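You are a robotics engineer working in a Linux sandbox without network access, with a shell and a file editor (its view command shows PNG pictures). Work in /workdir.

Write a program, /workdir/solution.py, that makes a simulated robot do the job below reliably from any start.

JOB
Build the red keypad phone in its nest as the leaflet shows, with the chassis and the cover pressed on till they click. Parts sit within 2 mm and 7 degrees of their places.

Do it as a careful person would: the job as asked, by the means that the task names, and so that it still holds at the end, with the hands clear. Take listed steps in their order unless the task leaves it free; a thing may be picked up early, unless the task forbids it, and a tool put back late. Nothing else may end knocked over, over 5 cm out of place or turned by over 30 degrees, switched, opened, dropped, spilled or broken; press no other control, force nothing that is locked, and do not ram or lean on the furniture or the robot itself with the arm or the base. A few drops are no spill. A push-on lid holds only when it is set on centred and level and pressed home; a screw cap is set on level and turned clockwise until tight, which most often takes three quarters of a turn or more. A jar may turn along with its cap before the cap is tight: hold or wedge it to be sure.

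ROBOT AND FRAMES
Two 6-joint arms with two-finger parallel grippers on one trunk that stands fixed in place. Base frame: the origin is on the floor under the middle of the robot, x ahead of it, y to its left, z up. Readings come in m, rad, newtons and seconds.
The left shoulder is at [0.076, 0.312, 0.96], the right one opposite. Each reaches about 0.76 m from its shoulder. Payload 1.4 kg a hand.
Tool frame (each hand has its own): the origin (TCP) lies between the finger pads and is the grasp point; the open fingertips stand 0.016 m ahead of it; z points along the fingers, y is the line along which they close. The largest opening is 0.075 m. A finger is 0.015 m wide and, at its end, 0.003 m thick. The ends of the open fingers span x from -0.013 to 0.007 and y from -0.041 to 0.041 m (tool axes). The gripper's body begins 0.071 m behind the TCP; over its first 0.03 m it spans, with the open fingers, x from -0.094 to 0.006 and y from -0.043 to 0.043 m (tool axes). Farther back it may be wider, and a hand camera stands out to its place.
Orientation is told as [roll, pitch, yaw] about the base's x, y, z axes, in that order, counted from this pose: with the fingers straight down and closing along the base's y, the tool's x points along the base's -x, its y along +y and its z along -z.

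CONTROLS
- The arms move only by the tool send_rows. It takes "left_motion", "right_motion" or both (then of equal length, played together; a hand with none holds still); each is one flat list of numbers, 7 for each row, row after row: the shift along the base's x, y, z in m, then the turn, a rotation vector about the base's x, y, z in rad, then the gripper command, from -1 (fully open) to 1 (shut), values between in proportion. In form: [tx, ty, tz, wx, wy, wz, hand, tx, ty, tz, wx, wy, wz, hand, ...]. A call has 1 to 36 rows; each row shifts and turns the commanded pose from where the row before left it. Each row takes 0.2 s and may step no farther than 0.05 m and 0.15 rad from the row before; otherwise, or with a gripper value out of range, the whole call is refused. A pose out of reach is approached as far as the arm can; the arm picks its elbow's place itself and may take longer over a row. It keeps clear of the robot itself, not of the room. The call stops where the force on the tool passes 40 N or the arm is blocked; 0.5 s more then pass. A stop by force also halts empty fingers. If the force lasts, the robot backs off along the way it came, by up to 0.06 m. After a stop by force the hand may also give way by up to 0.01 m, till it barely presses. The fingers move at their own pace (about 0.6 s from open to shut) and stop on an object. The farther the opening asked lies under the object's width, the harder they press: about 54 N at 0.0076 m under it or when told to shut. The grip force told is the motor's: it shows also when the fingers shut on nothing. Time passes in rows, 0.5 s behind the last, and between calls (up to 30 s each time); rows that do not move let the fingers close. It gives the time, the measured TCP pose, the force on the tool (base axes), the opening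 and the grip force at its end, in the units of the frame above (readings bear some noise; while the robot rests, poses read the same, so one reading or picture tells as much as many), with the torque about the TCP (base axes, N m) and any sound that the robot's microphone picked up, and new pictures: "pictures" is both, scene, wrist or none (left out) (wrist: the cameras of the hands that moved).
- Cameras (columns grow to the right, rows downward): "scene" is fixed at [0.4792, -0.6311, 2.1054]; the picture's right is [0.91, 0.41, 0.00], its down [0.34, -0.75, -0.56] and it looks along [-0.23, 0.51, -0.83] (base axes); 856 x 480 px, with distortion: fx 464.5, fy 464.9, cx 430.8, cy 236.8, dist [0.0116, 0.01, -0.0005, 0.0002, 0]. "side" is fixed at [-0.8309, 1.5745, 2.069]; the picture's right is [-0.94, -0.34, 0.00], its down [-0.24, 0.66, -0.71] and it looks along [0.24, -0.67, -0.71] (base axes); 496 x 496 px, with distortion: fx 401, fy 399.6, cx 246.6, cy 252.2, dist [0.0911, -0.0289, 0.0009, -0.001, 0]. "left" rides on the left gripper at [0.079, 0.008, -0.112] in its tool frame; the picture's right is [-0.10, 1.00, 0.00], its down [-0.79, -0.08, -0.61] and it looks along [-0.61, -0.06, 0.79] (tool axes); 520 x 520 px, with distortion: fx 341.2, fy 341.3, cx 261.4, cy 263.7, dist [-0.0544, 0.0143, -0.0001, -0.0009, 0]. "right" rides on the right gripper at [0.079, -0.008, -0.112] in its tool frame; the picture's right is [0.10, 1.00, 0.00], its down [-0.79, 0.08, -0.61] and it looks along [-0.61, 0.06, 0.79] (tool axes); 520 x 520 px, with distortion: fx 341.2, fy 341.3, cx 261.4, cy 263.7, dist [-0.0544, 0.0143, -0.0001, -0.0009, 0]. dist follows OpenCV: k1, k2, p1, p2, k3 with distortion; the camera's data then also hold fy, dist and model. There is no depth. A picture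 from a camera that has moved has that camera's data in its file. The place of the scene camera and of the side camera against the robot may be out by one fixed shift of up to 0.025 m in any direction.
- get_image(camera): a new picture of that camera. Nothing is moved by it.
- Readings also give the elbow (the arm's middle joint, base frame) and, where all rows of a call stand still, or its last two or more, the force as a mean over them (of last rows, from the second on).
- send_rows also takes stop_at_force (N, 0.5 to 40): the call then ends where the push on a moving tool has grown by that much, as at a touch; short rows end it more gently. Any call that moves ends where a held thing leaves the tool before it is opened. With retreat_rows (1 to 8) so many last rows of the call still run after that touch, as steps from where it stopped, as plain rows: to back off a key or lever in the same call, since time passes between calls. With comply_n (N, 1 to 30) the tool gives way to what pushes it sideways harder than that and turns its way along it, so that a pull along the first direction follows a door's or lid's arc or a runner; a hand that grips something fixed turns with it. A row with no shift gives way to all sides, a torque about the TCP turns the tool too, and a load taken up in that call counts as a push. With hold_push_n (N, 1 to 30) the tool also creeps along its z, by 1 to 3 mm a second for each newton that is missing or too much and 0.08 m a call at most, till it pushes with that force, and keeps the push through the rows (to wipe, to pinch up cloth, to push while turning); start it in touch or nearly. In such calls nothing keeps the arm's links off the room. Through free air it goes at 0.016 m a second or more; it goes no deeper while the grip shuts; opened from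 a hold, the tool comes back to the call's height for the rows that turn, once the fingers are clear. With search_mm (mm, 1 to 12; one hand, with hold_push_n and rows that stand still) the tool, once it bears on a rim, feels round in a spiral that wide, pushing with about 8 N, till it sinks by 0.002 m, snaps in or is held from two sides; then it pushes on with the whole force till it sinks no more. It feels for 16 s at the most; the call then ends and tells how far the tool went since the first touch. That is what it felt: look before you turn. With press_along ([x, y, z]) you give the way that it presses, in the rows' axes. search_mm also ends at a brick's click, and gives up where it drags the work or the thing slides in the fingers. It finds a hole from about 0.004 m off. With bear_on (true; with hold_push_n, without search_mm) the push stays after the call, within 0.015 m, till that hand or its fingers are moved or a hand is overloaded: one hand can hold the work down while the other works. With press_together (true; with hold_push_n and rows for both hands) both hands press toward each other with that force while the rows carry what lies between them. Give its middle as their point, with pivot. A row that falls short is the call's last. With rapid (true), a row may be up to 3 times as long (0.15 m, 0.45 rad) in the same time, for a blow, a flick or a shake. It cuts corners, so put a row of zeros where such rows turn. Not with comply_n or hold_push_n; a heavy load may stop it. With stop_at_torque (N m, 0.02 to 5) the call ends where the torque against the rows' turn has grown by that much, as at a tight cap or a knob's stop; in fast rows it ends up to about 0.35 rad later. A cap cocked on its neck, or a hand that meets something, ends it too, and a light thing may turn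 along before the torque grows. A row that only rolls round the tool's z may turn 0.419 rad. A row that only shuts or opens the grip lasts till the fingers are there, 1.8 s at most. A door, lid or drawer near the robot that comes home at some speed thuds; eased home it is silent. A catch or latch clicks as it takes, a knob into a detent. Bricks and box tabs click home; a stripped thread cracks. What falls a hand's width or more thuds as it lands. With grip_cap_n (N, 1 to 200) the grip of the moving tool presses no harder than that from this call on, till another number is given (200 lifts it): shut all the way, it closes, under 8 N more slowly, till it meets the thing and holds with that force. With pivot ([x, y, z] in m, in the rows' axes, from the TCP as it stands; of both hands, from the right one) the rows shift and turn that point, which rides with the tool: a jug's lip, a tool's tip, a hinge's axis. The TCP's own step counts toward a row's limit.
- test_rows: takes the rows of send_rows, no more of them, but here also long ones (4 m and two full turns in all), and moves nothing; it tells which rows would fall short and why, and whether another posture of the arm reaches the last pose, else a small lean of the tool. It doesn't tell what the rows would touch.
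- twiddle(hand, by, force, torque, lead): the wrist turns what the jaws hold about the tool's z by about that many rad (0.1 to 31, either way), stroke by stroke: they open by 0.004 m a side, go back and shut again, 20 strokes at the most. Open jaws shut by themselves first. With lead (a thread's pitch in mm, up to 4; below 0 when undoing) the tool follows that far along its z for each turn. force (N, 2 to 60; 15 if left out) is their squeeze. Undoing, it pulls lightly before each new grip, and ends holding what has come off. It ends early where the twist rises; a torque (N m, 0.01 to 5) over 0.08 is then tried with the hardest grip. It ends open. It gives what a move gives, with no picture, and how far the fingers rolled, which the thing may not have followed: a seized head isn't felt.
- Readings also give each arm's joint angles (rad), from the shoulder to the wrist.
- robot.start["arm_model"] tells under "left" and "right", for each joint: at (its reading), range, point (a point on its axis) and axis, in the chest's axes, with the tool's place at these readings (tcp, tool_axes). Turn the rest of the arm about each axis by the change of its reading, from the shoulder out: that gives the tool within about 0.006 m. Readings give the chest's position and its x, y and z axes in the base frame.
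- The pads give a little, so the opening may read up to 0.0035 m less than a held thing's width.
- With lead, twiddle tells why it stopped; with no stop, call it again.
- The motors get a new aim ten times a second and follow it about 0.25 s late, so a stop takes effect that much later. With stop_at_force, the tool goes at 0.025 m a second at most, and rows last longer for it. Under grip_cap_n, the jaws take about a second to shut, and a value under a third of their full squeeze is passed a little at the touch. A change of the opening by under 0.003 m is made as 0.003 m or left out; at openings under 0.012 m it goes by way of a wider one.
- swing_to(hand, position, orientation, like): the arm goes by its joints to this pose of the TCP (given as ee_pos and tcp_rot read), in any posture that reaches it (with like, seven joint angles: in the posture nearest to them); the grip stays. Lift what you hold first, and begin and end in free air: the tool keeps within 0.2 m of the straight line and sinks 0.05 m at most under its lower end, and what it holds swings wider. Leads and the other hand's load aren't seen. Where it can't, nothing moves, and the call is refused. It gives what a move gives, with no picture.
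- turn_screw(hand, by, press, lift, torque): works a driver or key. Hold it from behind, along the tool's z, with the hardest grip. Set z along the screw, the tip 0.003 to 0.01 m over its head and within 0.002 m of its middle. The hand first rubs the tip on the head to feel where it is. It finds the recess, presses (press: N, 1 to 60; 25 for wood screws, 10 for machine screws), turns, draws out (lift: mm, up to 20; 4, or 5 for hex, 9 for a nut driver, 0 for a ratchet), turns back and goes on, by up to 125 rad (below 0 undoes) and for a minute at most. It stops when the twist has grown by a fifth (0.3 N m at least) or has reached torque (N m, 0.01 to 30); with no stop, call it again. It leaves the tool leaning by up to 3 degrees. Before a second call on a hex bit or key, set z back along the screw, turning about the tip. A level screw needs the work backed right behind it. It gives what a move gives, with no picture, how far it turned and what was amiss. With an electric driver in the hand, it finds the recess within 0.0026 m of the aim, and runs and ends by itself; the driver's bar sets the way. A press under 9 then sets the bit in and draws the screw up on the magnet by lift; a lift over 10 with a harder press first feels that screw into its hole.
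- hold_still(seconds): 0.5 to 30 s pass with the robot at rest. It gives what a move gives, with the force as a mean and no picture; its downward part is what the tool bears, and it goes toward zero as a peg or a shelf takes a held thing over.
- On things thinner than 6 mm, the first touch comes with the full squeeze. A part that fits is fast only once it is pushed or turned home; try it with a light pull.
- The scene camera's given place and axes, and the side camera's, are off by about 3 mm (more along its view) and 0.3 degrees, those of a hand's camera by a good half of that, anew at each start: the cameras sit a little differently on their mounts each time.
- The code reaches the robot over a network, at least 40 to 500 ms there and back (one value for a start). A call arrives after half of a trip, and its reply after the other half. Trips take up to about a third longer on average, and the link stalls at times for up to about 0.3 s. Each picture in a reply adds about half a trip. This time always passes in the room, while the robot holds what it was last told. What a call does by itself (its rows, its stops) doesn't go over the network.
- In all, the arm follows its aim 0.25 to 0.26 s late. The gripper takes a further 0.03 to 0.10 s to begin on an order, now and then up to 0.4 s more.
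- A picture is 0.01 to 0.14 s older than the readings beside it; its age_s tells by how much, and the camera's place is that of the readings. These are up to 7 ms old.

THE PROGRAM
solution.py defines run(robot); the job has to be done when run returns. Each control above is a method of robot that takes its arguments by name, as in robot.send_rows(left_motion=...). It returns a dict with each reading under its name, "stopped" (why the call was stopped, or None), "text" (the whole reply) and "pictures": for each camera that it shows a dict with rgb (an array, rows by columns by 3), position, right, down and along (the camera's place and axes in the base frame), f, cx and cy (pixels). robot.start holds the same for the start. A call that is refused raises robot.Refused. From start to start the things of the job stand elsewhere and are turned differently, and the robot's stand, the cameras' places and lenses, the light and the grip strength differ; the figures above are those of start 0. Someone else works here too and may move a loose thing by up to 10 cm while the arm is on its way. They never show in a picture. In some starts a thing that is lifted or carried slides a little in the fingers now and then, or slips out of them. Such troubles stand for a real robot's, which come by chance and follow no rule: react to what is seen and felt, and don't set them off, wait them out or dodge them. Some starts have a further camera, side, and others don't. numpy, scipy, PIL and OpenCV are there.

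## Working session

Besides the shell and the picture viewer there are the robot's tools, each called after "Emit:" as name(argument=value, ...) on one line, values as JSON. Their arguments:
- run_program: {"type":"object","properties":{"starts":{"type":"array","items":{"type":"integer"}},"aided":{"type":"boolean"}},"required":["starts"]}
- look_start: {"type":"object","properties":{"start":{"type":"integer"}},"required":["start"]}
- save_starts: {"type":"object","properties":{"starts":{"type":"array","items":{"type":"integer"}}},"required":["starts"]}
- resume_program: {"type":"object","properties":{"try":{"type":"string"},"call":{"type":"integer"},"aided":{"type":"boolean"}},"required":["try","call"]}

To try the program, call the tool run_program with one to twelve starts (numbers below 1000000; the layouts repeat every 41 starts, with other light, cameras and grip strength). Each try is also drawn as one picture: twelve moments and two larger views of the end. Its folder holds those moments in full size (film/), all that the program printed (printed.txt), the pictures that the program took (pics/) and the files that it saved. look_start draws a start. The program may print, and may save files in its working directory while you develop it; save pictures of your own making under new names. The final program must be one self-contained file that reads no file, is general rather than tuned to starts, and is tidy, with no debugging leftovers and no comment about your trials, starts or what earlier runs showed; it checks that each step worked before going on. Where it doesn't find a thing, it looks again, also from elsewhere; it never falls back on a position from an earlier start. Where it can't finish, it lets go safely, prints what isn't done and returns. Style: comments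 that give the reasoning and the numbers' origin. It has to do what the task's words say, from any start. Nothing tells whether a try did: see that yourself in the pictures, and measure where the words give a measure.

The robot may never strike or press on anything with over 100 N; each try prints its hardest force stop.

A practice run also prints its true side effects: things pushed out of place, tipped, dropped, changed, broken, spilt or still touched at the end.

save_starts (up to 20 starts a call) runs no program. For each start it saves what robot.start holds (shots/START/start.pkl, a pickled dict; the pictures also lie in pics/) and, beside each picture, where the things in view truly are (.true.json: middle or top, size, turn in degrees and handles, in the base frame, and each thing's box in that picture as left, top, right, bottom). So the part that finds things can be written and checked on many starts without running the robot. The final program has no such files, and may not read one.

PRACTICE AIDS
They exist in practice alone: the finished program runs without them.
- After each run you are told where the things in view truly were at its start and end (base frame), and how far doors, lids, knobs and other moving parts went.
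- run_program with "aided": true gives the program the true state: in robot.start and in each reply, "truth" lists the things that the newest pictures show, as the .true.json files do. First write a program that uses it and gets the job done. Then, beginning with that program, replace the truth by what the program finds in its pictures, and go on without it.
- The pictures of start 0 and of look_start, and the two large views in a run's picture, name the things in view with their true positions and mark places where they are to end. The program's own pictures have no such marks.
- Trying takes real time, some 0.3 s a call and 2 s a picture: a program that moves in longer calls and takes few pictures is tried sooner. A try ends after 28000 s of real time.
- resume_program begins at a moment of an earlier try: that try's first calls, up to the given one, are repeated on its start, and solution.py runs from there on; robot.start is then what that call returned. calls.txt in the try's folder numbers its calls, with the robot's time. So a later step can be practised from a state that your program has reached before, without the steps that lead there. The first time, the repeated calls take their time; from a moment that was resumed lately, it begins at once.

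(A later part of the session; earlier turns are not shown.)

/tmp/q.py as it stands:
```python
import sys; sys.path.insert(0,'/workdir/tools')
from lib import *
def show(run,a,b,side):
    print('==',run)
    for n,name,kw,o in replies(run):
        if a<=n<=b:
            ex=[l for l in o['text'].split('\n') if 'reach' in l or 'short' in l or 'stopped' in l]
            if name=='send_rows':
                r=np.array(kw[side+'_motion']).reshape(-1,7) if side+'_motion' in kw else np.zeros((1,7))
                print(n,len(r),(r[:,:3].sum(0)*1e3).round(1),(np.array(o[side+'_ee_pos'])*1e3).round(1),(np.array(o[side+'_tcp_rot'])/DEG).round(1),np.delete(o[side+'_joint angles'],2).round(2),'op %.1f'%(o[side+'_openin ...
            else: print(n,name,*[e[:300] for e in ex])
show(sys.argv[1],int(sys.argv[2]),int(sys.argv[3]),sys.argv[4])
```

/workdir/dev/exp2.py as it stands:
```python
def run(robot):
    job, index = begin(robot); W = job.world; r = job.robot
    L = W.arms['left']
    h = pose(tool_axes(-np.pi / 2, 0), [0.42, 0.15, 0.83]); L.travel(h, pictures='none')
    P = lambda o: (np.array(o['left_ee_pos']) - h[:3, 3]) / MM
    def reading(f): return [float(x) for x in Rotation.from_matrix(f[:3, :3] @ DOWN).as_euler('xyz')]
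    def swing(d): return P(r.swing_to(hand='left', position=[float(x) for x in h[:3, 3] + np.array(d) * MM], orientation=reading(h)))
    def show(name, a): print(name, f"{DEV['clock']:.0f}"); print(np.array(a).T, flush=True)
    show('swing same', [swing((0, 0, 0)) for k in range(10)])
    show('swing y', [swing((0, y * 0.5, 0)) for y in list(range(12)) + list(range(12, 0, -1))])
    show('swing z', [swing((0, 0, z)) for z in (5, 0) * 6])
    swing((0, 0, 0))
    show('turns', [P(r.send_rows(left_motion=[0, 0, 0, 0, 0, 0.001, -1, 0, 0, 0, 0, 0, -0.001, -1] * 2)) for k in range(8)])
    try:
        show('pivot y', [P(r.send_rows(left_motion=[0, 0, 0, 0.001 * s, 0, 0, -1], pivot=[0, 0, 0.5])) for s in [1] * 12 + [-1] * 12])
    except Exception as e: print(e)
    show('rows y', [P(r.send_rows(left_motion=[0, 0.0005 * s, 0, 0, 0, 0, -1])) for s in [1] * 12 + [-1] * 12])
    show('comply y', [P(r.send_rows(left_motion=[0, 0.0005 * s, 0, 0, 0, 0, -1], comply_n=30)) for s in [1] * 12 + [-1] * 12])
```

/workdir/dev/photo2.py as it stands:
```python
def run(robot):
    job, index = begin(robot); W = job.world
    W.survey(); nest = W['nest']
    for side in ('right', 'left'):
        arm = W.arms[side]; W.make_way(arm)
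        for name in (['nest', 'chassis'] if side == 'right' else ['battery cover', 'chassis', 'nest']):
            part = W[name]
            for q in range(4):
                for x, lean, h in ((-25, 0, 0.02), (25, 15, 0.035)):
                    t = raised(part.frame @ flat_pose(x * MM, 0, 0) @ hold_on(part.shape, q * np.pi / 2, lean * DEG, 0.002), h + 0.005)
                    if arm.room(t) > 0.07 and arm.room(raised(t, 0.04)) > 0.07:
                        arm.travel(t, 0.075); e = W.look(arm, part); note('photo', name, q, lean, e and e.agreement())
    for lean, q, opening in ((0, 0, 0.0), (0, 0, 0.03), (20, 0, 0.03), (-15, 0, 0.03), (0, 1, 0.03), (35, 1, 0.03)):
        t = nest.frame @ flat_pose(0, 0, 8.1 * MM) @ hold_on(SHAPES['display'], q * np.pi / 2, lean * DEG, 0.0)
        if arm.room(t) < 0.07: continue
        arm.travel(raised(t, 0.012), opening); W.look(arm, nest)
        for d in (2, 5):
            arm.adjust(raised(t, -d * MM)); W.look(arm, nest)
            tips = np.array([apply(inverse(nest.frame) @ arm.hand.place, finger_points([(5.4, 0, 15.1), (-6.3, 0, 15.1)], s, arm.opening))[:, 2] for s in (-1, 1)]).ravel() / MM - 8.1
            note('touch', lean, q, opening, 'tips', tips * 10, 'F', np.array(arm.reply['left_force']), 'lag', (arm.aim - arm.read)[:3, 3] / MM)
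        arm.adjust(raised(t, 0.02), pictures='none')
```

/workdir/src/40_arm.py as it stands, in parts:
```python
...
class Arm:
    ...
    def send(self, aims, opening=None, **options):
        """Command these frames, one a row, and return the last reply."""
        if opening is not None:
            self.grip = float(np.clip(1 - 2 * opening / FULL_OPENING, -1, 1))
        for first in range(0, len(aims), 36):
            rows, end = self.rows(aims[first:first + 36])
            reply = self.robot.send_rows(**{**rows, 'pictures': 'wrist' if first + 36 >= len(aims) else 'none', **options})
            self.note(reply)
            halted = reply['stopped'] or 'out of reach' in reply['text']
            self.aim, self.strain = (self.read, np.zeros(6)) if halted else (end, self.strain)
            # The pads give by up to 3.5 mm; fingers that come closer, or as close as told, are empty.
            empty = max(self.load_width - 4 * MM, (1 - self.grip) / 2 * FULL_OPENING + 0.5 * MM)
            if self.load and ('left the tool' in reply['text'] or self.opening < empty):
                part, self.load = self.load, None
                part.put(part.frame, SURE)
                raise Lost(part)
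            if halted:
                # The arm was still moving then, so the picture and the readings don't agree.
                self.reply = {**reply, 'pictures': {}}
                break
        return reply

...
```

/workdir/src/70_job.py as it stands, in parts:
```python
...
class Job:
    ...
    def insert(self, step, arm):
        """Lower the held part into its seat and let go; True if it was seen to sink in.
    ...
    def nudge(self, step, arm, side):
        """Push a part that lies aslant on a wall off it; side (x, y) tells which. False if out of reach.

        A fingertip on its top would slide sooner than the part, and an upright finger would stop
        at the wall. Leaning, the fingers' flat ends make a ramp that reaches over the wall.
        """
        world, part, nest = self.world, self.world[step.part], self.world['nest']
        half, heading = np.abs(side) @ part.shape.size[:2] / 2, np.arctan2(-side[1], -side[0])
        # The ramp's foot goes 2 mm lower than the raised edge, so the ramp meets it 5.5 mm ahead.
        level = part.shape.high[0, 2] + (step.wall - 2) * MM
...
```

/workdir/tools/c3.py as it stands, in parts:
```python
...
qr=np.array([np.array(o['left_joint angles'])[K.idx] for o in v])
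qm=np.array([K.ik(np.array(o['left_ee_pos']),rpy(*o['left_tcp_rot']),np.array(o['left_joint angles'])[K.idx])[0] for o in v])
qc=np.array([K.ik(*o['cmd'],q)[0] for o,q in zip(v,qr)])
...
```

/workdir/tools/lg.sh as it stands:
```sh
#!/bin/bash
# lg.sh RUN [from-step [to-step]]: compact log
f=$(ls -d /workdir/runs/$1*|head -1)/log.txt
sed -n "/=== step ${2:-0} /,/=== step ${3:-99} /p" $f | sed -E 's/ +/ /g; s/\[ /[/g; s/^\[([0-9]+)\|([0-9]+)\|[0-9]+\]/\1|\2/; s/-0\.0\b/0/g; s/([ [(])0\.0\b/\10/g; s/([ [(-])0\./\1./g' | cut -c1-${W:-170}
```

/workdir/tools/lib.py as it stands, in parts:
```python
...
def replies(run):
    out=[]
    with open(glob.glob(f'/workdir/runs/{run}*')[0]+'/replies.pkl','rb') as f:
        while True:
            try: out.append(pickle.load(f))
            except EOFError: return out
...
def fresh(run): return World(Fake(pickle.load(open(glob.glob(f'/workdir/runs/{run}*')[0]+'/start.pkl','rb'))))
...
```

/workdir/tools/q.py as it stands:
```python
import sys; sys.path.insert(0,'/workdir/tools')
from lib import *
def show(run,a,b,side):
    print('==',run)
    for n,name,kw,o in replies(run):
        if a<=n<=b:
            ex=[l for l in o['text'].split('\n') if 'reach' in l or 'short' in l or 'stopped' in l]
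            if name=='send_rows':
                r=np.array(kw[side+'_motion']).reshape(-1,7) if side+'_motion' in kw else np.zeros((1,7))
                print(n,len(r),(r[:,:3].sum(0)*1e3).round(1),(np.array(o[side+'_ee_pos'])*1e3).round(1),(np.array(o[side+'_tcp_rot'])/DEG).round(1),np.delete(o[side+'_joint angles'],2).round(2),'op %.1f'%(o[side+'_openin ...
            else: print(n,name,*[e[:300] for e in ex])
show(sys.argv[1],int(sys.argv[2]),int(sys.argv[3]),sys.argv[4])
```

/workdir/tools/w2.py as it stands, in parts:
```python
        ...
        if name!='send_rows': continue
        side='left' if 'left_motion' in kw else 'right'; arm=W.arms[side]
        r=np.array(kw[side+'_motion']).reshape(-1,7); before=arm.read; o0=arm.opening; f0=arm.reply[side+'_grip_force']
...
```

```bash
cd /workdir && cat tools/lib.py | head -40; python - <<'EOF'
import sys; sys.path.insert(0,'tools')
from lib import *
R=list(replies('040_start83'))
for n,name,kw,o in R:
    if n in (849,850,851,852,853,854): print(n, o['left_ee_pos'], o['left_tcp_rot'], o['left_force'], o['left_torque'], o['clock'], [l for l in o['text'].split('\n') if 'heard' in l])
last={}
for n,name,kw,o in R:
    for t in o.get('truth') or []: last[t['name']]=(n,t)
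for k,(n,t) in last.items():
    if k not in ('thumb nut','stop sleeve'): print(n,{a:b for a,b in t.items() if a not in ('box','boxes','size')})
EOF
```

```text
import pickle,sys,glob,json,time; sys.path.insert(0,'/workdir/tools')
for f in sorted(glob.glob('/workdir/src/[1-8]*.py')): exec(compile(open(f).read(),f,'exec'))
np.set_printoptions(precision=2,suppress=True,linewidth=200)
def note(*a): pass
def record(*a): pass
def truths(s):
    T={}
    for f in glob.glob(f'/workdir/shots/{s%41}/pics/*.true.json'):
        for t in json.load(open(f))['things']: T[t['name']]=t
    return T
def draw(v,e,sc=2,crop=None):
    im=cv2.resize(v.rgb[...,::-1],None,fx=sc,fy=sc,interpolation=cv2.INTER_CUBIC)
    if e is not None:
        u=v.pixels(e.in_camera()); r=e.misses()
        for a,b,w,t in zip(u,r,e.weight,e.trust):
            c=(0,255,0) if abs(b)<1 and w>.25*t else ((255,0,255) if w>.25*t else (255,255,0))
            cv2.circle(im,tuple((((a+.5)*sc-.5)*8).astype(int)),4+sc*2,c,-1,cv2.LINE_AA,3)
    if crop: im=im[crop[1]*sc:crop[3]*sc,crop[0]*sc:crop[2]*sc]
    return np.ascontiguousarray(im[::-1,::-1])
def sheet(name,ims,n):
    ims=list(ims)
    while len(ims)%n: ims.append(ims[0]*0)
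    cv2.imwrite('/workdir/view/'+name,np.vstack([np.hstack(ims[i:i+n]) for i in range(0,len(ims),n)]))
def replies(run):
    out=[]
    with open(glob.glob(f'/workdir/runs/{run}*')[0]+'/replies.pkl','rb') as f:
        while True:
            try: out.append(pickle.load(f))
            except EOFError: return out
class Fake:
    def __init__(s,st): s.start=st
def fresh(run): return World(Fake(pickle.load(open(glob.glob(f'/workdir/runs/{run}*')[0]+'/start.pkl','rb'))))
_h={}; exec(open('/workdir/dev/hooks.py').read().replace('np.set_printoptions','#'),{**globals()},_h); load_state=_h['load_state']
def look_at(run,n,W=None):
    W=W or fresh(run); L=pickle.load(open(glob.glob(f'/workdir/runs/{run}*')[0]+f'/looks/{n:03d}.pkl','rb')); load_state(W,L['state'])
    arm=W.arms[L['side']]; pic=dict(L['pic']); pic['rgb']=cv2.imdecode(pic['rgb'],1)
    v=View(pic,arm.camera,L['opening']); v.cast=arm.cast; v.read=L['read']
    return W,arm,v,L
def truth(part): return ''
849 [0.4319, 0.1009, 0.7845] [0.082, -0.042, -1.55] [-1.1, -0.8, 7.7] [-0.01, 0.09, 0.01] 1715.8 []
850 [0.4322, 0.1009, 0.7828] [0.088, -0.033, -1.547] [-1.8, 2.1, 13.3] [0.01, 0.15, 0.0] 1717.6 []
851 [0.432, 0.1016, 0.7809] [0.092, -0.017, -1.545] [-5.5, 1.4, 20.0] [-0.01, 0.2, -0.03] 1719.4 []
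852 [0.4322, 0.1014, 0.7791] [0.092, -0.016, -1.545] [-8.2, 1.7, 26.2] [-0.05, 0.23, -0.05] 1721.2 []
853 [0.431, 0.1014, 0.7754] [0.094, 0.005, -1.545] [-8.3, 1.4, 31.8] [-0.12, 0.27, -0.01] 1722.8 ['heard: snap']
854 [0.4277, 0.1046, 0.8038] [0.07, -0.019, -1.546] [3.5, -1.1, -2.1] [0.06, -0.03, -0.04] 1724.8 ['heard: pop']
856 {'name': 'face shell', 'centre': [0.434, 0.111, 0.753], 'yaw': -90.0, 'tilt': 0, 'foot_top_z': [0.748, 0.758]}
856 {'name': 'earpiece', 'centre': [0.434, 0.164, 0.752], 'yaw': -89.0, 'tilt': 0, 'foot_top_z': [0.749, 0.754]}
856 {'name': 'display', 'centre': [0.435, 0.134, 0.752], 'yaw': -90.0, 'tilt': 0, 'foot_top_z': [0.749, 0.754]}
856 {'name': 'keypad', 'centre': [0.434, 0.087, 0.752], 'yaw': -90.0, 'tilt': 0, 'foot_top_z': [0.749, 0.754]}
856 {'name': 'microphone', 'centre': [0.434, 0.057, 0.752], 'yaw': -90.0, 'tilt': 0, 'foot_top_z': [0.749, 0.754]}
856 {'name': 'main board', 'centre': [0.435, 0.111, 0.756], 'yaw': -90.0, 'tilt': 0, 'foot_top_z': [0.754, 0.757]}
856 {'name': 'camera', 'centre': [0.426, 0.161, 0.762], 'yaw': -90.0, 'tilt': 0, 'foot_top_z': [0.759, 0.765]}
814 {'name': 'torch lamp', 'centre': [0.449, 0.161, 0.762], 'yaw': -90.0, 'tilt': 0, 'foot_top_z': [0.759, 0.765]}
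856 {'name': 'loudspeaker', 'centre': [0.437, 0.143, 0.763], 'yaw': -91.0, 'tilt': 6, 'foot_top_z': [0.759, 0.767]}
804 {'name': 'vibration motor', 'centre': [0.433, 0.129, 0.762], 'yaw': -90.0, 'tilt': 0, 'foot_top_z': [0.759, 0.765]}
856 {'name': 'small battery', 'centre': [0.434, 0.083, 0.762], 'yaw': -90.0, 'tilt': 0, 'foot_top_z': [0.759, 0.765]}
856 {'name': 'aerial', 'centre': [0.438, 0.057, 0.763], 'yaw': -93.0, 'tilt': 5, 'foot_top_z': [0.759, 0.767]}
856 {'name': 'test card', 'centre': [0.435, 0.113, 0.762], 'yaw': -90.0, 'tilt': 0, 'foot_top_z': [0.762, 0.763]}
856 {'name': 'chassis', 'centre': [0.434, 0.111, 0.758], 'yaw': -90.0, 'tilt': 0, 'foot_top_z': [0.752, 0.763]}
856 {'name': 'battery cover', 'centre': [0.435, 0.111, 0.765], 'yaw': -90.0, 'tilt': 0, 'foot_top_z': [0.76, 0.769]}
856 {'name': 'blue parts mat', 'centre': [0.416, 0.376, 0.745], 'yaw': -99.0, 'tilt': 0, 'foot_top_z': [0.74, 0.75]}
855 {'name': 'keypad phone leaflet', 'centre': [0.756, 0.044, 0.873], 'yaw': -89.0, 'tilt': 0, 'foot_top_z': [0.74, 1.005]}
```

```bash
cd /workdir && cat > tools/th.py <<'EOF'
# th.py RUN name... : history of the true places
import sys; sys.path.insert(0,'/workdir/tools')
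from lib import *
last={}
for n,name,kw,o in replies(sys.argv[1]):
    if not o.get('truth'): continue
    for t in o['truth']:
        if t['name'] in sys.argv[2:]:
            s=f"{t['centre'][0]*1000:.0f} {t['centre'][1]*1000:.0f} {t['foot_top_z'][0]*1000-740:.0f} y{t['yaw']:.0f} t{t.get('tilt',0)}"
            if last.get(t['name'])!=s: print(f"{n}:{t['name'][:5]} {s}",end='; '); last[t['name']]=s
print()
EOF
python tools/th.py 040_start83 aerial loudspeaker | tail -c 900;  tools/lg.sh 040_start83 12 14 | cut -c1-140
```

```text
0 t1; 601:louds 434 145 24 y-90 t1; 603:louds 437 141 25 y-90 t1; 604:louds 432 143 23 y-91 t1; 605:louds 432 143 24 y-90 t0; 607:louds 432 144 24 y-90 t0; 608:louds 432 143 24 y-90 t0; 609:louds 433 143 25 y-90 t0; 610:louds 434 142 26 y-90 t0; 613:louds 432 143 24 y-90 t0; 617:louds 434 143 24 y-90 t0; 619:louds 435 143 20 y-89 t1; 621:louds 434 143 19 y-90 t0; 648:louds 434 144 19 y-90 t0; 664:louds 434 143 19 y-90 t0; 664:aeria 433 57 19 y-90 t0; 685:louds 434 144 19 y-90 t0; 779:louds 434 143 19 y-90 t0; 836:louds 437 143 19 y-91 t6; 836:aeria 438 56 19 y-94 t5; 838:louds 437 143 19 y-90 t6; 849:aeria 438 56 19 y-94 t3; 850:louds 437 143 19 y-91 t6; 850:aeria 438 56 20 y-94 t1; 851:louds 437 143 19 y-91 t5; 851:aeria 438 56 21 y-94 t0; 852:louds 437 143 19 y-91 t3; 852:aeria 438 56 20 y-94 t0; 853:louds 437 143 20 y-91 t0; 854:louds 437 143 19 y-91 t6; 854:aeria 438 57 19 y-93 t5; 
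624|166 === step 12 test card
626|166 grip right 90 25 direct
627|167 pick [-1.9 2.8 27.5] (.98 140) .95
628|168 pick [.9 -.3 2.0] (.95 129) .83
642|169 pick [-.5 -1.2 -.5] (.94 127) .79
643|170 held [.3 .2 -.6 -6.7 0 0] slant 1.81 (.28 25) opening -1.90 7.60 T[571 -169 11 y-79 t25]
647|172 hover [-.9 -1.5 5.1 -.7 .4 -1.9] [1.2 1.0 -.1] slid [-.1 -1.6 -.1 4.5 .3 -1.5] T[435 114 28 y-91 t26]
660|173 hover [.4 2.2 5.5 -6.3 -.2 1.7] [-3.9 -.5 .7] slid [0 .4 0 -1.7 0 0] T[436 113 28 y-89 t26]
666|174 hover [.9 0 3.6 5.0 .1 0] [1.3 -1.0 -2.1] slid [0 -.9 -.1 2.9 0 .1] T[435 112 26 y-88 t26]
677|175 hover [-1.0 -2.3 6.2 2.5 .5 -.5] [2.9 1.0 .8] slid [0 -1.9 -.1 5.3 .6 -.5] T[434 114 29 y-90 t26]
684|176 hover [1.8 4.0 5.4 -4.2 -.6 .3] [-5.1 -1.7 .5] slid [0 -.3 0 1.1 .1 -.1] T[439 112 28 y-91 t26]
691|177 hover [-1.1 -1.9 3.7 -1.3 0 .3] [1.6 1.1 -1.5] slid [0 0 0 -.1 0 0] T[432 115 26 y-89 t27]
693|178 hover [1.2 .6 6.6 -.6 -.2 .2] [-.7 -1.1 1.3] slid [0 .2 0 -.6 -.1 .2] T[434 112 29 y-89 t27]
709|179 hover [.3 .7 5.4 .4 .2 -.3] [-.6 -.3 0] slid [0 .1 0 -.3 0 0] T[434 113 28 y-89 t28]
711|180 hover [.2 .5 5.4 .8 .2 -.4] [-.3 -.3 -.1] slid [0 0 0 .1 0 0] T[434 113 27 y-89 t28]
715|182 rest [.7 -.6 -.1 .8 -.3 -.7] lift -.03 [10.1 8.3 9.9 9.8 9.0] .95 T[433 113 22 y-90 t0]
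715|182 === step 13 small battery
718|182 grip right 0 0 staged
719|183 pick [-2.8 1.5 30.3] (1 137) .95
720|184 pick [-.2 -1.6 5.0] (1 141) .97
729|185 pick [1.1 -.3 .1] (1 138) .97
730|186 held [1.1 .1 .1 .2 .1 .1] slant 0 (1 109) opening -.80 15.90 T[477 -65 10 y-77 t0]
732|187 stage [-1.3 -2.3 2.1 -.8 .7 .1] T[340 114 20 y-32 t1]
736|188 staged [3.3 0 0 0 .1 .6] (1 137) T[341 112 0 y-31 t0]
738|188 grip left 0 0 direct
739|189 pick [-1.8 1.0 30.1] (1 138) .80
740|190 pick [.7 -.2 7.4] (1 142) .86
750|191 pick [.2 .4 -.3] (.97 138) .86
751|192 held [-.2 -.1 .6 -.2 .2 -.1] slant 0 (1 112) opening -.80 17.60 T[341 112 0 y-31 t0]
752|193 over [-3.8 3.1 18.9 .6 -.3 .3] slid [0 0 0 .3 .1 .2] (.98 106) T[437 87 37 y-90 t1]
766|194 hover [1.7 -1.0 5.0 -.1 0 -.4] slid [0 0 0 .2 0 .1] (.93 102) T[433 81 24 y-90 t0]
772|195 hover [.7 -.3 5.5 -.3 0 0] slid [0 0 0 .1 .1 .1] (.98 110) T[434 82 25 y-90 t0]
773|196 down [-.1 1.3 3.9 .4 -.2 -.1] slid [.1 0 0 .2 -.3 .2] (.91 102) T[435 83 23 y-90 t1]
775|197 slide [-.6 .7 3.7 .1 .6 .1] slid [-.1 0 0 .2 .2 .2] (.78 75) T[435 84 23 y-90 t1]
777|198 slide [-1.2 -.3 1.5 .3 .1 0] slid [0 0 0 .2 -.1 .2] (.81 86) T[434 84 20 y-90 t1]
782|200 rest [-.3 -.5 -.2 .1 -.5 .2] lift -.17 [9.9 8.5 9.5 8.0 9.3] .73 T[433 83 19 y-90 t0]
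782|200 === step 14 battery cover
```

```bash
cd /workdir && python - <<'EOF'
import sys; sys.path.insert(0,'tools')
from lib import *
for n,name,kw,o in replies('040_start83'):
    if 810<n<846 and name=='send_rows':
        r=np.array(kw['left_motion']).reshape(-1,7) if 'left_motion' in kw else np.zeros((1,7))
        print(n,len(r),(r[:,:3].sum(0)*1e3).round(1),(np.array(o['left_ee_pos'])*1e3).round(1),o['left_force'],[f"{t['name'][:5]} {t['centre'][0]*1000:.0f} {t['centre'][1]*1000:.0f} {t['foot_top_z'][0]*1000-740:.0f}-{t['foot_top_z'][1]*1000-740:.0f} t{t['tilt']}" for t in o.get('truth') or [] if t['name'] in ('aerial','loudspeaker','battery cover')])
EOF
```

```text
811 1 [-0.2  0.1  0.2] [305.1 102.9 755.9] [0.0, -0.4, 0.4] ['louds 434 143 19-25 t0', 'aeria 433 57 19-25 t0', 'batte 310 118 0-9 t0']
812 1 [-0.2  0.1  0.2] [304.2 104.3 755.8] [-0.4, 1.1, 0.9] ['louds 434 143 19-25 t0', 'aeria 433 57 19-25 t0', 'batte 310 118 0-9 t0']
813 1 [0. 0. 0.] [304.2 104.4 755.9] [-0.6, 0.5, -0.2] ['louds 434 143 19-25 t0', 'aeria 433 57 19-25 t0', 'batte 310 118 0-9 t0']
814 6 [0. 0. 0.] [304.3 104.3 755.9] [0.3, 0.4, 0.2] ['louds 434 143 19-25 t0', 'aeria 433 57 19-25 t0', 'batte 310 118 0-9 t0']
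815 19 [127.   -4.2  43.7] [431.5  98.9 802.3] [-0.9, -0.2, 0.0] ['louds 434 143 19-25 t0', 'aeria 433 57 19-25 t0', 'batte 434 108 43-54 t2']
816 6 [  2.2   3.3 -17.8] [433.6 102.3 784.2] [-1.5, 0.6, 0.3] ['louds 434 143 19-25 t0', 'aeria 433 57 19-25 t0', 'batte 436 111 26-36 t1']
817 1 [-0.8 -0.4  0.2] [433.9 102.7 783. ] [3.6, -3.6, -0.8] ['louds 434 143 19-25 t0', 'aeria 433 57 19-25 t0', 'batte 436 111 24-35 t1']
818 1 [-0.9 -0.5  0.7] [432.7 102.5 782.3] [-1.0, -0.2, 0.1] ['louds 434 143 19-25 t0', 'aeria 433 57 19-25 t0', 'batte 436 112 23-34 t1']
819 1 [-0.5 -0.4  1. ] [431.6 102.3 781.9] [1.5, -1.2, -0.8] ['louds 434 143 19-25 t0', 'aeria 433 57 19-25 t0', 'batte 434 112 23-34 t1']
820 1 [ 0.  -0.3  1.2] [431.7 102.3 782.3] [0.4, -0.9, -0.9] ['louds 434 143 19-25 t0', 'aeria 433 57 19-25 t0', 'batte 434 112 23-34 t1']
821 1 [-0.1 -0.3  1. ] [431.4 102.  782.3] [1.2, -0.5, -1.0] ['louds 434 143 19-25 t0', 'aeria 433 57 19-25 t0', 'batte 434 112 23-34 t1']
822 1 [ 0.1 -0.2  1. ] [431.6 102.9 783.1] [1.0, -1.1, -1.9] ['louds 434 143 19-25 t0', 'aeria 433 57 19-25 t0', 'batte 434 112 24-35 t1']
823 1 [ 0.  -0.6  0.7] [431.  101.8 782.8] [-1.6, 0.0, -0.6] ['louds 434 143 19-25 t0', 'aeria 433 57 19-25 t0', 'batte 434 112 24-35 t1']
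824 1 [ 0.2 -0.1  0.8] [431.1 102.4 783.6] [0.4, -0.4, 0.6] ['louds 434 143 19-25 t0', 'aeria 433 57 19-25 t0', 'batte 434 112 24-35 t1']
825 1 [ 0.2 -0.4  0.5] [431.7 101.3 785.1] [0.8, 0.8, -0.5] ['louds 434 143 19-25 t0', 'aeria 433 57 19-25 t0', 'batte 435 112 26-36 t1']
826 1 [0. 0. 0.] [431.9 101.5 785.1] [0.9, 0.3, -0.2] ['louds 434 143 19-25 t0', 'aeria 433 57 19-25 t0', 'batte 435 112 26-37 t1']
827 3 [-2.3 -2.6 -6.9] [432.1  98.2 784.3] [-0.2, 1.0, 0.7] ['louds 434 143 19-25 t0', 'aeria 433 57 19-25 t0', 'batte 435 109 26-36 t1']
828 1 [-0.3  3.9  0.4] [429.4 101.9 782.2] [-3.0, 1.9, -0.6] ['louds 434 143 19-25 t0', 'aeria 433 57 19-25 t0', 'batte 432 111 24-35 t1']
829 1 [0. 0. 0.] [429.6 101.8 782.4] [-1.6, 0.3, 0.1] ['louds 434 143 19-25 t0', 'aeria 433 57 19-25 t0', 'batte 432 111 24-35 t1']
830 1 [2.2 0.6 0.2] [431.2 101.7 781. ] [-0.1, -0.7, 0.5] ['louds 434 143 19-25 t0', 'aeria 433 57 19-25 t0', 'batte 434 111 22-33 t1']
831 1 [0. 0. 0.] [431.1 101.7 780.9] [0.6, -0.5, -0.6] ['louds 434 143 19-25 t0', 'aeria 433 57 19-25 t0', 'batte 434 111 22-33 t1']
832 2 [ 2.5 -0.7  8.1] [431.4 102.1 785.2] [-1.5, 0.0, -1.7] ['louds 434 143 19-25 t0', 'aeria 433 57 19-25 t0', 'batte 434 111 26-37 t1']
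833 1 [0. 0. 0.] [431.7 102.3 785. ] [0.4, -0.2, -0.7] ['louds 434 143 19-25 t0', 'aeria 433 57 19-25 t0', 'batte 434 111 26-37 t1']
834 3 [ -2.4   1.4 -13.2] [433.1 101.5 779.8] [0.3, -0.1, 0.2] ['louds 434 143 19-25 t0', 'aeria 433 57 19-25 t0', 'batte 436 110 21-32 t1']
835 1 [-0.5 -0.3  1.5] [432.9 102.  779.8] [0.4, -0.5, 0.1] ['louds 434 143 19-25 t0', 'aeria 433 57 19-25 t0', 'batte 436 111 21-32 t1']
836 1 [-1.7 -1.5 -0.2] [430.4 100.9 779.7] [0.4, -0.1, -0.6] ['louds 437 143 19-27 t6', 'aeria 438 56 19-28 t5', 'batte 434 111 21-32 t1']
837 1 [ 2.8  3.  -0.3] [431.4 102.6 778.9] [-1.9, 0.6, -0.2] ['louds 437 143 19-27 t6', 'aeria 438 56 19-28 t5', 'batte 434 111 21-31 t1']
838 1 [ 0.9 -2.2 -0.1] [431.3 100.9 778.2] [-4.6, 3.1, 1.0] ['louds 437 143 19-27 t6', 'aeria 438 56 19-28 t5', 'batte 435 111 20-31 t1']
839 1 [0. 0. 0.] [432.1 101.9 778.6] [-0.2, 0.7, 0.5] ['louds 437 143 19-27 t6', 'aeria 438 56 19-28 t5', 'batte 435 111 20-31 t1']
840 1 [-1.1 -0.4  0.6] [432.3 101.5 778.3] [0.8, -1.8, 0.7] ['louds 437 143 19-27 t6', 'aeria 438 56 19-27 t5', 'batte 435 111 20-30 t1']
841 3 [0. 0. 0.] [431.8 101.4 778.5] [0.5, -0.4, -0.7] ['louds 437 143 19-27 t6', 'aeria 438 56 19-28 t5', 'batte 435 111 20-29 t0']
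842 6 [ 1.5 -0.7 21.5] [431.3 102.5 796.1] [-0.1, -0.2, -0.4] ['louds 437 143 19-27 t6', 'aeria 438 56 19-28 t5', 'batte 435 111 20-29 t0']
843 4 [-52.1 -11.5  -2.3] [381.8  91.5 795.1] [1.2, -1.3, -0.3] ['louds 437 143 19-27 t6', 'aeria 438 56 19-28 t5', 'batte 435 111 20-29 t0']
844 5 [99.7  0.8  0.2] [481.6  90.7 799.7] [-2.5, 0.9, 0.0] ['louds 437 143 19-27 t6', 'aeria 438 56 19-28 t5', 'batte 435 111 20-29 t0']
845 4 [-48.7  11.4   3.9] [432.4 103.5 798.8] [1.9, -0.5, -0.8] ['louds 437 143 19-27 t6', 'aeria 438 56 19-28 t5', 'batte 435 111 20-29 t0']
```

```bash
cd /workdir && python tools/q.py 040_start82 448 470 left | cut -c1-120; python - <<'EOF'
import sys; sys.path.insert(0,'tools')
from lib import *
for s in (82,83,84,89,90,95,98,102,107,112,117,121):
    W=fresh(f'040_start{s}'); aim={k:a.read[:3,3].copy() for k,a in W.arms.items()}; L={k:[] for k in aim}
    for n,name,kw,o in replies(f'040_start{s}'):
        if name!='send_rows': continue
        for k in aim:
            if k+'_motion' in kw:
                r=np.array(kw[k+'_motion']).reshape(-1,7); aim[k]=aim[k]+r[:,:3].sum(0)
                if o['stopped'] or 'out of reach' in o['text']: aim[k]=np.array(o[k+'_ee_pos'])
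                if o[k+'_ee_pos'][2]<0.85: L[k].append((aim[k]-o[k+'_ee_pos'])*1e3)
    print(s,*[f"{k} z {np.percentile(np.array(v)[:,2],[10,50,90,98]).round(1)} xy {np.percentile(np.abs(np.array(v)[:,:2]).max(1),[50,90,98]).round(1)}" for k,v in L.items() if v])
EOF
```

```text
== 040_start82
448 18 [ 136.3 -339.6 -165.7] [415.4  55.8 775.9] [  1.   -5.8 -29.5] [0.6  0.88 1.38 0.78 1.6  0.09] op 26.9
449 5 [-3.2  1.5 -7.2] [410.9  57.7 765.1] [  0.4  -6.  -29.1] [0.6  0.88 1.43 0.73 1.59 0.09] op 26.9
450 2 [ -2.    1.2 -14.5] [409.7  57.2 758.1] [  0.1  -6.2 -29.7] [0.6  0.89 1.44 0.7  1.58 0.08] op 26.9
451 1 [0.3 0.3 0.8] [410.2  57.9 758. ] [  0.1  -6.1 -29.7] [0.6  0.89 1.44 0.7  1.58 0.08] op 26.9
452 1 [0.1 0.  0.9] [410.1  58.  757.9] [ -0.2  -5.8 -29.6] [0.6  0.89 1.43 0.71 1.58 0.08] op 26.9
453 1 [ 0.1 -0.1  0.3] [410.2  57.2 758.6] [ -0.3  -5.8 -29.9] [0.6  0.89 1.43 0.72 1.57 0.08] op 26.9
454 1 [0.1 0.3 0.6] [410.9  58.4 758.4] [ -0.1  -5.8 -29.8] [0.6  0.89 1.43 0.72 1.58 0.08] op 21.1
455 1 [-0.2 -0.2 -0.1] [410.3  57.4 758.4] [ -0.5  -5.8 -29.8] [0.6  0.89 1.43 0.72 1.57 0.08] op 23.8
456 1 [0.1 0.2 0. ] [410.4  57.6 758.3] [ -0.3  -5.8 -29.8] [0.6  0.89 1.43 0.72 1.57 0.08] op 21.1
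457 1 [ 0.   0.1 -0.1] [410.1  57.1 758.3] [ -0.4  -5.8 -29.8] [0.6  0.89 1.43 0.72 1.57 0.08] op 23.8
458 1 [0.1 0.3 0. ] [410.2  57.1 758.4] [ -0.2  -5.8 -29.9] [0.6  0.89 1.43 0.72 1.57 0.08] op 20.7
459 1 [0.1 0.3 0.1] [409.6  56.7 758.5] [ -0.7  -5.8 -29.8] [0.6  0.89 1.43 0.72 1.57 0.08] op 23.8
460 1 [0.3 0.5 0.1] [411.   58.5 758.1] [  0.1  -5.9 -29.6] [0.6  0.89 1.43 0.71 1.58 0.08] op 20.7
461 1 [-0.2 -0.3 -0.4] [410.6  57.9 758.1] [ -0.1  -5.9 -29.6] [0.6  0.89 1.43 0.71 1.58 0.08] op 24.6
462 1 [-0.1  0.   0. ] [410.5  57.8 758.1] [  0.1  -6.1 -29.6] [0.6  0.89 1.44 0.71 1.58 0.08] op 20.7
463 1 [0. 0. 0.] [410.5  57.4 758.2] [ -0.1  -6.1 -29.5] [0.6  0.89 1.44 0.71 1.58 0.08] op 24.6
464 1 [0.  0.2 0.1] [410.6  57.8 758.3] [  0.   -6.  -29.8] [0.6  0.89 1.43 0.71 1.58 0.08] op 20.7
465 1 [-0.1  0.   0.1] [410.5  57.1 758.3] [ -0.3  -6.  -29.6] [0.6  0.89 1.44 0.71 1.57 0.08] op 24.6
466 1 [0.  0.3 0. ] [410.6  57.7 758.2] [  0.3  -6.  -29.7] [0.6  0.89 1.44 0.71 1.58 0.08] op 20.7
467 1 [-0.1  0.1 -0.1] [411.   58.1 758.2] [  0.3  -6.1 -30. ] [0.6  0.89 1.44 0.71 1.58 0.08] op 24.6
468 1 [-0.2 -0.1  0. ] [410.5  58.3 758.1] [  0.2  -5.9 -30. ] [0.6  0.89 1.43 0.71 1.58 0.08] op 20.7
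469 1 [ 0.  -0.2 -0.1] [410.4  57.5 758.3] [  0.1  -6.  -30. ] [0.6  0.89 1.44 0.71 1.58 0.08] op 24.6
470 1 [0.  0.1 0.2] [411.   58.3 758.1] [  0.1  -6.  -29.9] [0.6  0.89 1.44 0.71 1.58 0.08] op 20.7
82 left z [-1.9  7.9  8.2 11.1] xy [6.4 8.  8.9] right z [-5.5  0.1  3.2  4.3] xy [1.6 2.5 3.1]
83 left z [-2.4 -0.2  3.2  4.4] xy [1.1 2.1 2.7] right z [-4.3 -0.3  4.4  5.6] xy [1.1 2.1 2.9]
84 left z [-3.3 -0.3  3.4  5. ] xy [0.9 1.9 2.4] right z [-3.6  0.1  3.1  5.2] xy [1.1 2.  2.8]
89 left z [-3.8 -0.4  2.5  4.8] xy [1.  2.3 4.1] right z [-3.4 -0.6  2.8  4.8] xy [1.  2.1 4.9]
90 left z [-3.4  0.2  4.   5.6] xy [1.1 2.1 2.8] right z [-4.6 -1.6  1.4  3. ] xy [1.2 2.5 3. ]
95 left z [-2.8  0.1  3.8  5.5] xy [0.9 1.7 2.5] right z [-4.3 -0.9  5.5 15.4] xy [1.1 3.9 9.2]
98 left z [-3.1 -0.4  3.4  5.3] xy [1.3 2.4 3.6] right z [-2.1  2.   6.9  7.2] xy [1.5 2.3 2.5]
102 left z [-2.1  1.   4.3  5.6] xy [1.1 2.1 2.5] right z [-3.5 -0.7  2.2  3.3] xy [1.3 2.8 6. ]
107 left z [-3.1  0.7  3.7  5.3] xy [1.2 3.5 5.8] right z [-3.2 -0.   3.9  5. ] xy [1.2 2.4 3.5]
112 left z [-4.1 -0.5  3.   4.5] xy [1.  2.5 5.4] right z [-3.7 -0.7  3.8  5.3] xy [0.9 1.8 2.8]
117 left z [-8.3 -5.1 -1.8  0. ] xy [1.9 3.2 4.4] right z [-3.1 -0.1  3.6  5. ] xy [1.  1.9 2.3]
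121 left z [-3.7 -0.3  3.4  5.3] xy [1.1 2.1 2.9] right z [-3.7 -0.3  3.8  5.4] xy [1.1 2.4 3.6]
```

```bash
cd /workdir && python - <<'EOF'
import sys; sys.path.insert(0,'tools')
from lib import *
for s,k in ((82,'left'),(117,'left'),(95,'right'),(107,'left')):
    W=fresh(f'040_start{s}'); aim=W.arms[k].read[:3,3].copy(); out=[]
    for n,name,kw,o in replies(f'040_start{s}'):
        if name!='send_rows': continue
        if k+'_motion' in kw:
            r=np.array(kw[k+'_motion']).reshape(-1,7); aim=aim+r[:,:3].sum(0)
            h=o['stopped'] or 'out of reach' in o['text']
            if h: aim=np.array(o[k+'_ee_pos'])
            if len(r)>8 or h: out.append(f"{n}{'H' if h else ''}:{','.join('%.0f'%x for x in (aim-o[k+'_ee_pos'])*1e3)}")
    print(s,k,' '.join(out[:44]))
EOF
grep -h 'reply' runs/040_*/log.txt | sed -E 's/^\[[^]]*\] +//; s/[0-9.]+/N/g' | sort | uniq -c | sort -rn | cut -c1-260 | head -20
```

```text
82 left 5:1,3,1 11:-2,-1,-3 25:-1,0,-1 53:1,1,-1 76:-1,1,-4 117:-0,1,-4 144:-4,2,-5 162:-2,-0,-3 179:-2,2,-4 221:-0,4,-2 234:-2,2,-5 253:-3,1,-1 270:-1,0,-3 304:0,-0,-1 320:-2,2,-3 378H:0,0,0 401:-6,3,13 448:-7,3,10 1233:-6,5,6 1411:-3,5,13 1460:-7,6,8 1462:-4,5,11 1511:-6,2,10 1513:-8,2,12 1544:-7,2,9
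117 left 2:1,0,-2 5:1,-1,-0 11:-2,1,-2 12H:0,0,0 14H:0,0,0 15H:0,0,0 16H:0,0,0 17H:0,0,0 18H:0,0,0 19H:0,0,0 20H:0,0,0 21H:0,0,0 22H:0,0,0 23H:0,0,0 24H:0,0,0 25H:0,0,0 37:-4,-0,-8 58:-2,0,-8 59:-2,1,-8 77:-4,1,-9 148:-3,-0,-8 149:-2,-1,-7 158:-3,-0,-8 252:-2,-0,-8 253:-2,-2,-8 264:-2,-0,-8 277:-2,-1,-8 278:-2,-1,-7 291:-2,-2,-6 348:-2,1,-7 349:-4,-1,-6 359:-2,1,-9 377:-2,1,-5 400:-2,-1,-7 401:-2,-0,-7 410:-1,1,-10 439:-3,0,-9 463:-2,0,-9 465:-3,-0,-10 487:-3,-0,-9 528:-3,-1,-9 552:-3,-0,-9 565:-3,0,-6 863:-2,0,-10
95 right 1:0,1,0 6:-1,1,1 9:0,-2,1 59:-1,-0,-3 69:-0,-1,-3 100:-0,0,0 196:-1,-1,-4 215:-0,-1,-4 250:-2,-0,1 386:-1,0,-3 387:-1,-1,-3 398:-0,-1,-4 424:-2,1,0 444:0,-2,-3 446:-2,-0,1 467:1,-2,-3 470:0,-1,-4 507:-1,-1,-3 529:-1,-0,-4 532:-1,-1,2 534:-1,-0,-3 565:-1,-1,-4 624H:0,0,0 649H:0,0,0
107 left 4:-2,0,-0 10:-2,-2,-2 11:-2,-2,-2 21:-1,1,-5 45:-0,0,0 47:-2,-0,-4 75:-2,1,-5 82:-3,0,1 126:-2,-1,-3 147:-0,-0,-2 224:-3,1,-0 226:-2,-0,-3 240:-1,2,-3 246:-2,-1,0 284:-0,0,-2 297:-2,1,-3 322:-2,1,-3 323:-1,0,-2 333:1,-0,-3 362:-3,1,3 743:-4,-1,2 780:-2,2,5
     17 reply: heard: snap
     13 reply: left hand out of reach, approached as far as the arm can: row N (row N: the arm would meet the robot's body; short by N m and N rad)
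     10 reply: right hand would fall short: row N, N (row N: the arm would meet the robot's body; short by N m and N rad; another posture of the arm reaches the last pose)
      5 reply: stopped in row N (right hand): the held thing left the tool; the commanded pose is now the measured one
      5 reply: right hand would fall short: row N, N, N (row N: the arm would meet the robot's body; short by N m and N rad; another posture of the arm reaches the last pose)
      4 reply: left hand would fall short: row N, N, N (row N: the arm would meet the robot's body; short by N m and N rad; another posture of the arm reaches the last pose)
      2 reply: stopped in row N (right hand): the arm was blocked (hand on something outside); the commanded pose is now the measured one
      1 reply: stopped in row N (left hand): the held thing left the tool; the commanded pose is now the measured one
      1 reply: stopped in row N (left hand): the arm was blocked (hand on something outside); the commanded pose is now the measured one
      1 reply: right hand would fall short: row N (row N: the arm would meet the robot's body; short by N m and N rad; no clear posture reaches the last pose from here; it does with the tool turned by [N, N, N] rad about the base axes)
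      1 reply: right hand would fall short: row N (row N: the arm would meet the robot's body; short by N m and N rad; no clear posture reaches the last pose from here; it does with the tool turned by [-N, N, N] rad about the base axes)
      1 reply: right hand would fall short: row N (row N: the arm would meet the robot's body; short by N m and N rad; no clear posture reaches the last pose from here; it does with the tool turned by [-N, N, -N] rad about the base axes)
      1 reply: right hand would fall short: row N (row N: the arm would meet the robot's body; short by N m and N rad; another posture of the arm reaches the last pose)
      1 reply: heard: pop
```

```bash
cd /workdir && grep -E 'stopped in row' runs/040_*/log.txt | cut -c1-140; W=130 tools/lg.sh 040_start82 6 7 | tail -22
```

```text
runs/040_start102/log.txt:[20|10|93]    reply: stopped in row 5 (right hand): the held thing left the tool; the commanded pose is now the me
runs/040_start107/log.txt:[367|92|799]    reply: stopped in row 1 (right hand): the held thing left the tool; the commanded pose is now the 
runs/040_start107/log.txt:[371|92|806]    reply: stopped in row 1 (right hand): the held thing left the tool; the commanded pose is now the 
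runs/040_start82/log.txt:[378|87|640]    reply: stopped in row 3 (left hand): the arm was blocked (hand on something outside); the commanded
runs/040_start89/log.txt:[1003|225|1965]    reply: stopped in row 1 (right hand): the held thing left the tool; the commanded pose is now th
runs/040_start90/log.txt:[312|82|584]    reply: stopped in row 7 (right hand): the held thing left the tool; the commanded pose is now the m
runs/040_start95/log.txt:[624|154|1214]    reply: stopped in row 3 (right hand): the arm was blocked (hand on something outside); the comman
runs/040_start95/log.txt:[649|155|1252]    reply: stopped in row 3 (right hand): the arm was blocked (hand on something outside); the comman
runs/040_start98/log.txt:[235|55|426]    reply: stopped in row 17 (left hand): the held thing left the tool; the commanded pose is now the m
349|83 down [1.0 1.5 3.2 .1 -.2 -.1] slid [0 -.1 0 .3 0 .1] (.62 245) T[486 61 16 y-91 t1]
355|84 slide [.5 .5 2.1 .3 -.2 .1] slid [0 -.1 0 .4 0 .2] (.63 256) T[485 61 15 y-90 t1]
360|86 rest [.4 -.3 .9 -1.0 .4 -1.0] lift 1.31 [7.4 6.0 6.1 6.0 6.2] .95 T[484 60 12 y-91 t2]
369|87 touch [.7 1.2 -.4]
370|87 push 7.20 16.00
371|87 push 13.30 32.00
372|87 push 16.10 48.00
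373|87 push 22.30 64.00
374|87 push 27.40 80.00
375|87 push 30.40 91.40
376|87 push 31.80 98.30
377|87 push 33.70 103.10
378|87 reply: stopped in row 3 (left hand): the arm was blocked (hand on something outside); the commanded pose is now the measure
378|87 push inf -5.00
394|88 touch [-.5 -.2 -2.8]
395|88 push 7.20 16.00
396|88 push 12.00 32.00
397|88 push 16.60 48.00
398|88 reply: heard: snap
398|88 push 22.40 64.00
400|89 pressed [.7 -.3 -.6 0 0 -.2] T[484 60 12 y-90 t0]
400|89 === step 7 vibration motor
```

```bash
cd /workdir && W=140 tools/lg.sh 040_start95 5 | head -75
```

```text
304|82 === step 5 main board
305|82 grip left 0 10 direct
306|83 pick [-.3 -.5 27.3] (.99 247) .82
307|84 pick [1.1 -.6 .8] (.94 222) .82
314|85 pick [.8 .5 0] (.95 221) .82
315|86 held [.2 0 -.3 -.4 0 .2] slant .50 (.97 197) opening -.60 13.70 T[387 158 10 y-98 t1]
316|87 over [-1.2 1.9 22.1 -.1 -.3 -.6] slid [0 0 0 -.1 0 -.1] (.97 194) T[436 -38 36 y-91 t0]
337|88 hover [.6 -.5 6.6 -.1 0 -.1] slid [-.1 0 0 -.4 0 -.1] (.98 197) T[433 -40 21 y-90 t0]
338|89 down [2.0 1.2 5.8 .4 -.3 0] slid [-.1 0 0 -.2 -.1 0] (.96 167) T[435 -42 20 y-90 t1]
340|90 slide [-1.9 .3 4.2 .1 0 .1] slid [0 0 0 0 -.2 0] (.96 173) T[434 -38 18 y-90 t0]
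346|91 slide [-1.1 1.1 3.3 -.1 -.4 .1] slid [0 0 0 -.2 -.6 0] (.97 190) T[435 -38 17 y-90 t0]
359|92 hover [-.1 -.2 6.2 -.1 -.1 -.5] slid [-.1 0 .1 -.3 -.5 -.1] (.96 163) T[433 -40 20 y-90 t0]
360|93 down [.4 2.0 3.6 .4 -.2 .2] slid [-.1 0 .1 -.4 -.4 -.1] (.96 183) T[436 -40 17 y-90 t1]
362|94 slide [-.6 .7 3.1 .1 .2 0] slid [-.1 0 .1 -.2 -.5 -.1] (.98 148) T[434 -39 17 y-90 t0]
368|95 slide [.7 .1 4.0 .2 -.1 0] slid [0 0 0 0 -.5 0] (.96 182) T[434 -40 18 y-90 t0]
377|96 hover [-.8 0 6.7 -.3 0 0] slid [-.1 0 .1 -.3 -.5 -.1] (.96 157) T[434 -39 20 y-90 t0]
378|97 down [-.5 .8 .2 -.2 -.1 .2] slid [-.1 0 .1 -.5 -.6 0] (.97 177) T[434 -39 14 y-90 t0]
383|99 rest [-.5 .7 .2 0 -.2 .2] lift .20 [10.9 9.3 9.5 9.3 9.5] .73 T[434 -39 14 y-90 t0]
383|99 === step 6 chassis
385|99 grip right 180 0 direct
386|100 pick [-10.7 2.3 35.0] (.59 230) .89
387|101 pick [-.4 .9 8.8] (.59 239) .94
396|102 pick [1.0 .9 -.4] (.57 230) .94
397|103 held [-1.0 0 .5 .2 .3 .1] slant 0 (.57 224) opening -.40 22.60 T[405 -385 0 y-173 t0]
398|104 over [-.9 .2 22.5 .1 1.9 -.4] slid [1.6 0 0 .3 1.6 -.3] (.6 206) T[434 -39 34 y-90 t1]
404|105 hover [-.4 1.5 5.0 0 .3 0] slid [1.4 0 0 .2 2.0 -.3] (.64 214) T[435 -40 17 y-90 t1]
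411|106 hover [-.2 .5 7.0 .1 -.3 .1] slid [1.5 0 0 .2 1.9 -.3] (.64 223) T[434 -40 18 y-90 t2]
412|107 down [.8 -1.2 2.3 .1 .2 -.2] slid [1.5 0 0 .4 2.3 -.3] (.65 219) T[433 -41 14 y-90 t1]
418|108 slide [-.5 1.2 2.0 -.1 .3 .1] slid [1.5 0 0 .2 2.3 -.3] (.66 227) T[435 -39 14 y-90 t1]
423|110 rest [-1.9 2.6 .5 1.1 .2 .2] lift .92 [5.5 4.0 4.4 4.6 4.5] .95 T[435 -39 15 y-90 t1]
432|112 ramp [-1 0] left [-.1 -.5 -.6] T[435 -39 15 y-90 t1]
433|112 at [.1 0 .1] [9.0 -1.2 -.6] [.3 .4 -.3]
434|112 at [0 0 .1] [8.2 -.4 -.8] [-.6 1.1 0]
435|112 at [0 -.1 0] [6.9 .1 -.4] [-1.5 1.1 -.3]
436|112 at [-.1 -.2 0] [5.6 .2 .2] [-1.8 1.9 .4]
437|112 at [-.1 -.2 .1] [4.2 .6 -.2] [-.8 .4 -.1]
438|112 at [-.1 -.2 .1] [2.7 .6 -.5] [-1.3 1.1 .4]
439|112 at [0 -.1 0] [.9 .1 -.2] [.9 .1 -.5]
445|114 rest [-2.4 3.2 0 1.0 .3 .1] lift .32 [5.6 4.5 5.1 4.5 4.6] .95 T[435 -39 15 y-90 t1]
455|116 ramp [-1 0] left [-.9 -.4 -.1] T[435 -39 15 y-90 t1]
456|116 at [-.1 -.3 -.1] [9.6 -.2 .1] [-.7 .7 -.4]
457|116 at [-.2 -.5 0] [7.5 .5 1.8] [2.3 -2.5 -.8]
458|116 at [-.3 -.1 0] [6.7 2.2 2.0] [-4.1 2.6 1.6]
459|116 at [-.2 -.1 .1] [5.2 .7 1.5] [-2.1 1.3 0]
460|116 at [0 0 0] [3.2 .8 -.2] [-2.0 1.5 .4]
461|116 at [-.1 -.2 .1] [1.9 1.0 1.2] [-1.9 -.3 -.2]
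462|116 at [0 -.1 .1] [.8 0 .9] [-1.5 1.1 .1]
468|118 rest [-2.3 3.0 -.2 .8 0 -.1] lift .07 [5.5 4.7 5.3 4.9 5.0] .95 T[435 -39 15 y-90 t1]
469|118 grip right 180 0 direct
470|119 pick [-3.9 -1.1 28.0] (.7 228) .95
471|120 pick [2.8 -.5 7.2] (.62 225) .92
482|121 pick [-.2 .5 -1.6] (.6 223) .92
487|122 pick [-.1 .3 .4] (.61 223) .91
488|123 held [.2 -.2 -.4 -.7 -.5 0] slant 0 (.62 231) opening -.40 22.40 T[435 -39 16 y-90 t1]
489|124 over [-.1 -1.2 12.5 -.1 -.1 .1] slid [-.1 -.1 .1 .6 .4 -.1] (.62 222) T[432 -41 26 y-90 t1]
492|125 hover [.4 .7 7.4 .3 .1 .1] slid [-.1 -.1 .1 .6 .4 -.1] (.61 224) T[434 -42 21 y-90 t1]
493|126 down [.7 .1 2.6 .1 -.2 -.2] slid [-.1 -.1 .1 .7 .4 -.1] (.63 231) T[434 -42 16 y-90 t1]
495|127 slide [1.3 .4 2.6 0 .7 -.1] slid [.8 -.1 .1 .6 1.3 -.2] (.55 194) T[434 -42 16 y-90 t1]
501|128 slide [-.1 .4 2.6 -.6 1.0 -.2] slid [1.2 -.2 .1 -.1 2.2 -.3] (.57 207) T[434 -40 15 y-90 t1]
506|130 weak look nest (.49 228)
506|130 rest [.9 .5 3.1 -1.7 1.4 -.4] lift 5.04 [2.9 3.0 3.5 2.9 3.2] .96 T[426 -41 15 y-86 t3]
511|132 weak look nest (.49 159)
519|132 ramp [1 0] right [-.9 -.8 .6] T[426 -41 15 y-86 t3]
520|132 at [.1 -.1 -.2] [7.7 -.5 .4] [-1.9 -1.8 .6]
521|132 at [.1 -.1 -.2] [7.0 -.2 .4] [-1.4 -.3 .3]
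522|132 at [-.1 -.1 .2] [5.6 -1.3 0] [4.7 1.4 .2]
523|132 at [-.2 0 .3] [5.5 -.8 -.5] [-4.5 -.8 .4]
524|132 at [-.2 -.1 .2] [3.0 -.3 -.1] [-.7 -1.1 .5]
525|132 at [.2 .1 .1] [1.0 -1.1 0] [.2 .1 .2]
529|133 weak look nest (.46 190)
530|134 weak look nest (.27 124)
530|134 rest [-.9 1.8 -.3 -.7 -.3 .1] lift -.08 [1.7 1.1 1.1 1.2 1.3] .95 T[394 -43 1 y-65 t12]
530|134 TROUBLE the chassis is not where it was T[394 -43 1 y-65 t12]
532|135 weak look nest (.41 190)
532|135 make out chassis .20 [394.2 -42.7 751.0] -65.55 .61 .82
```

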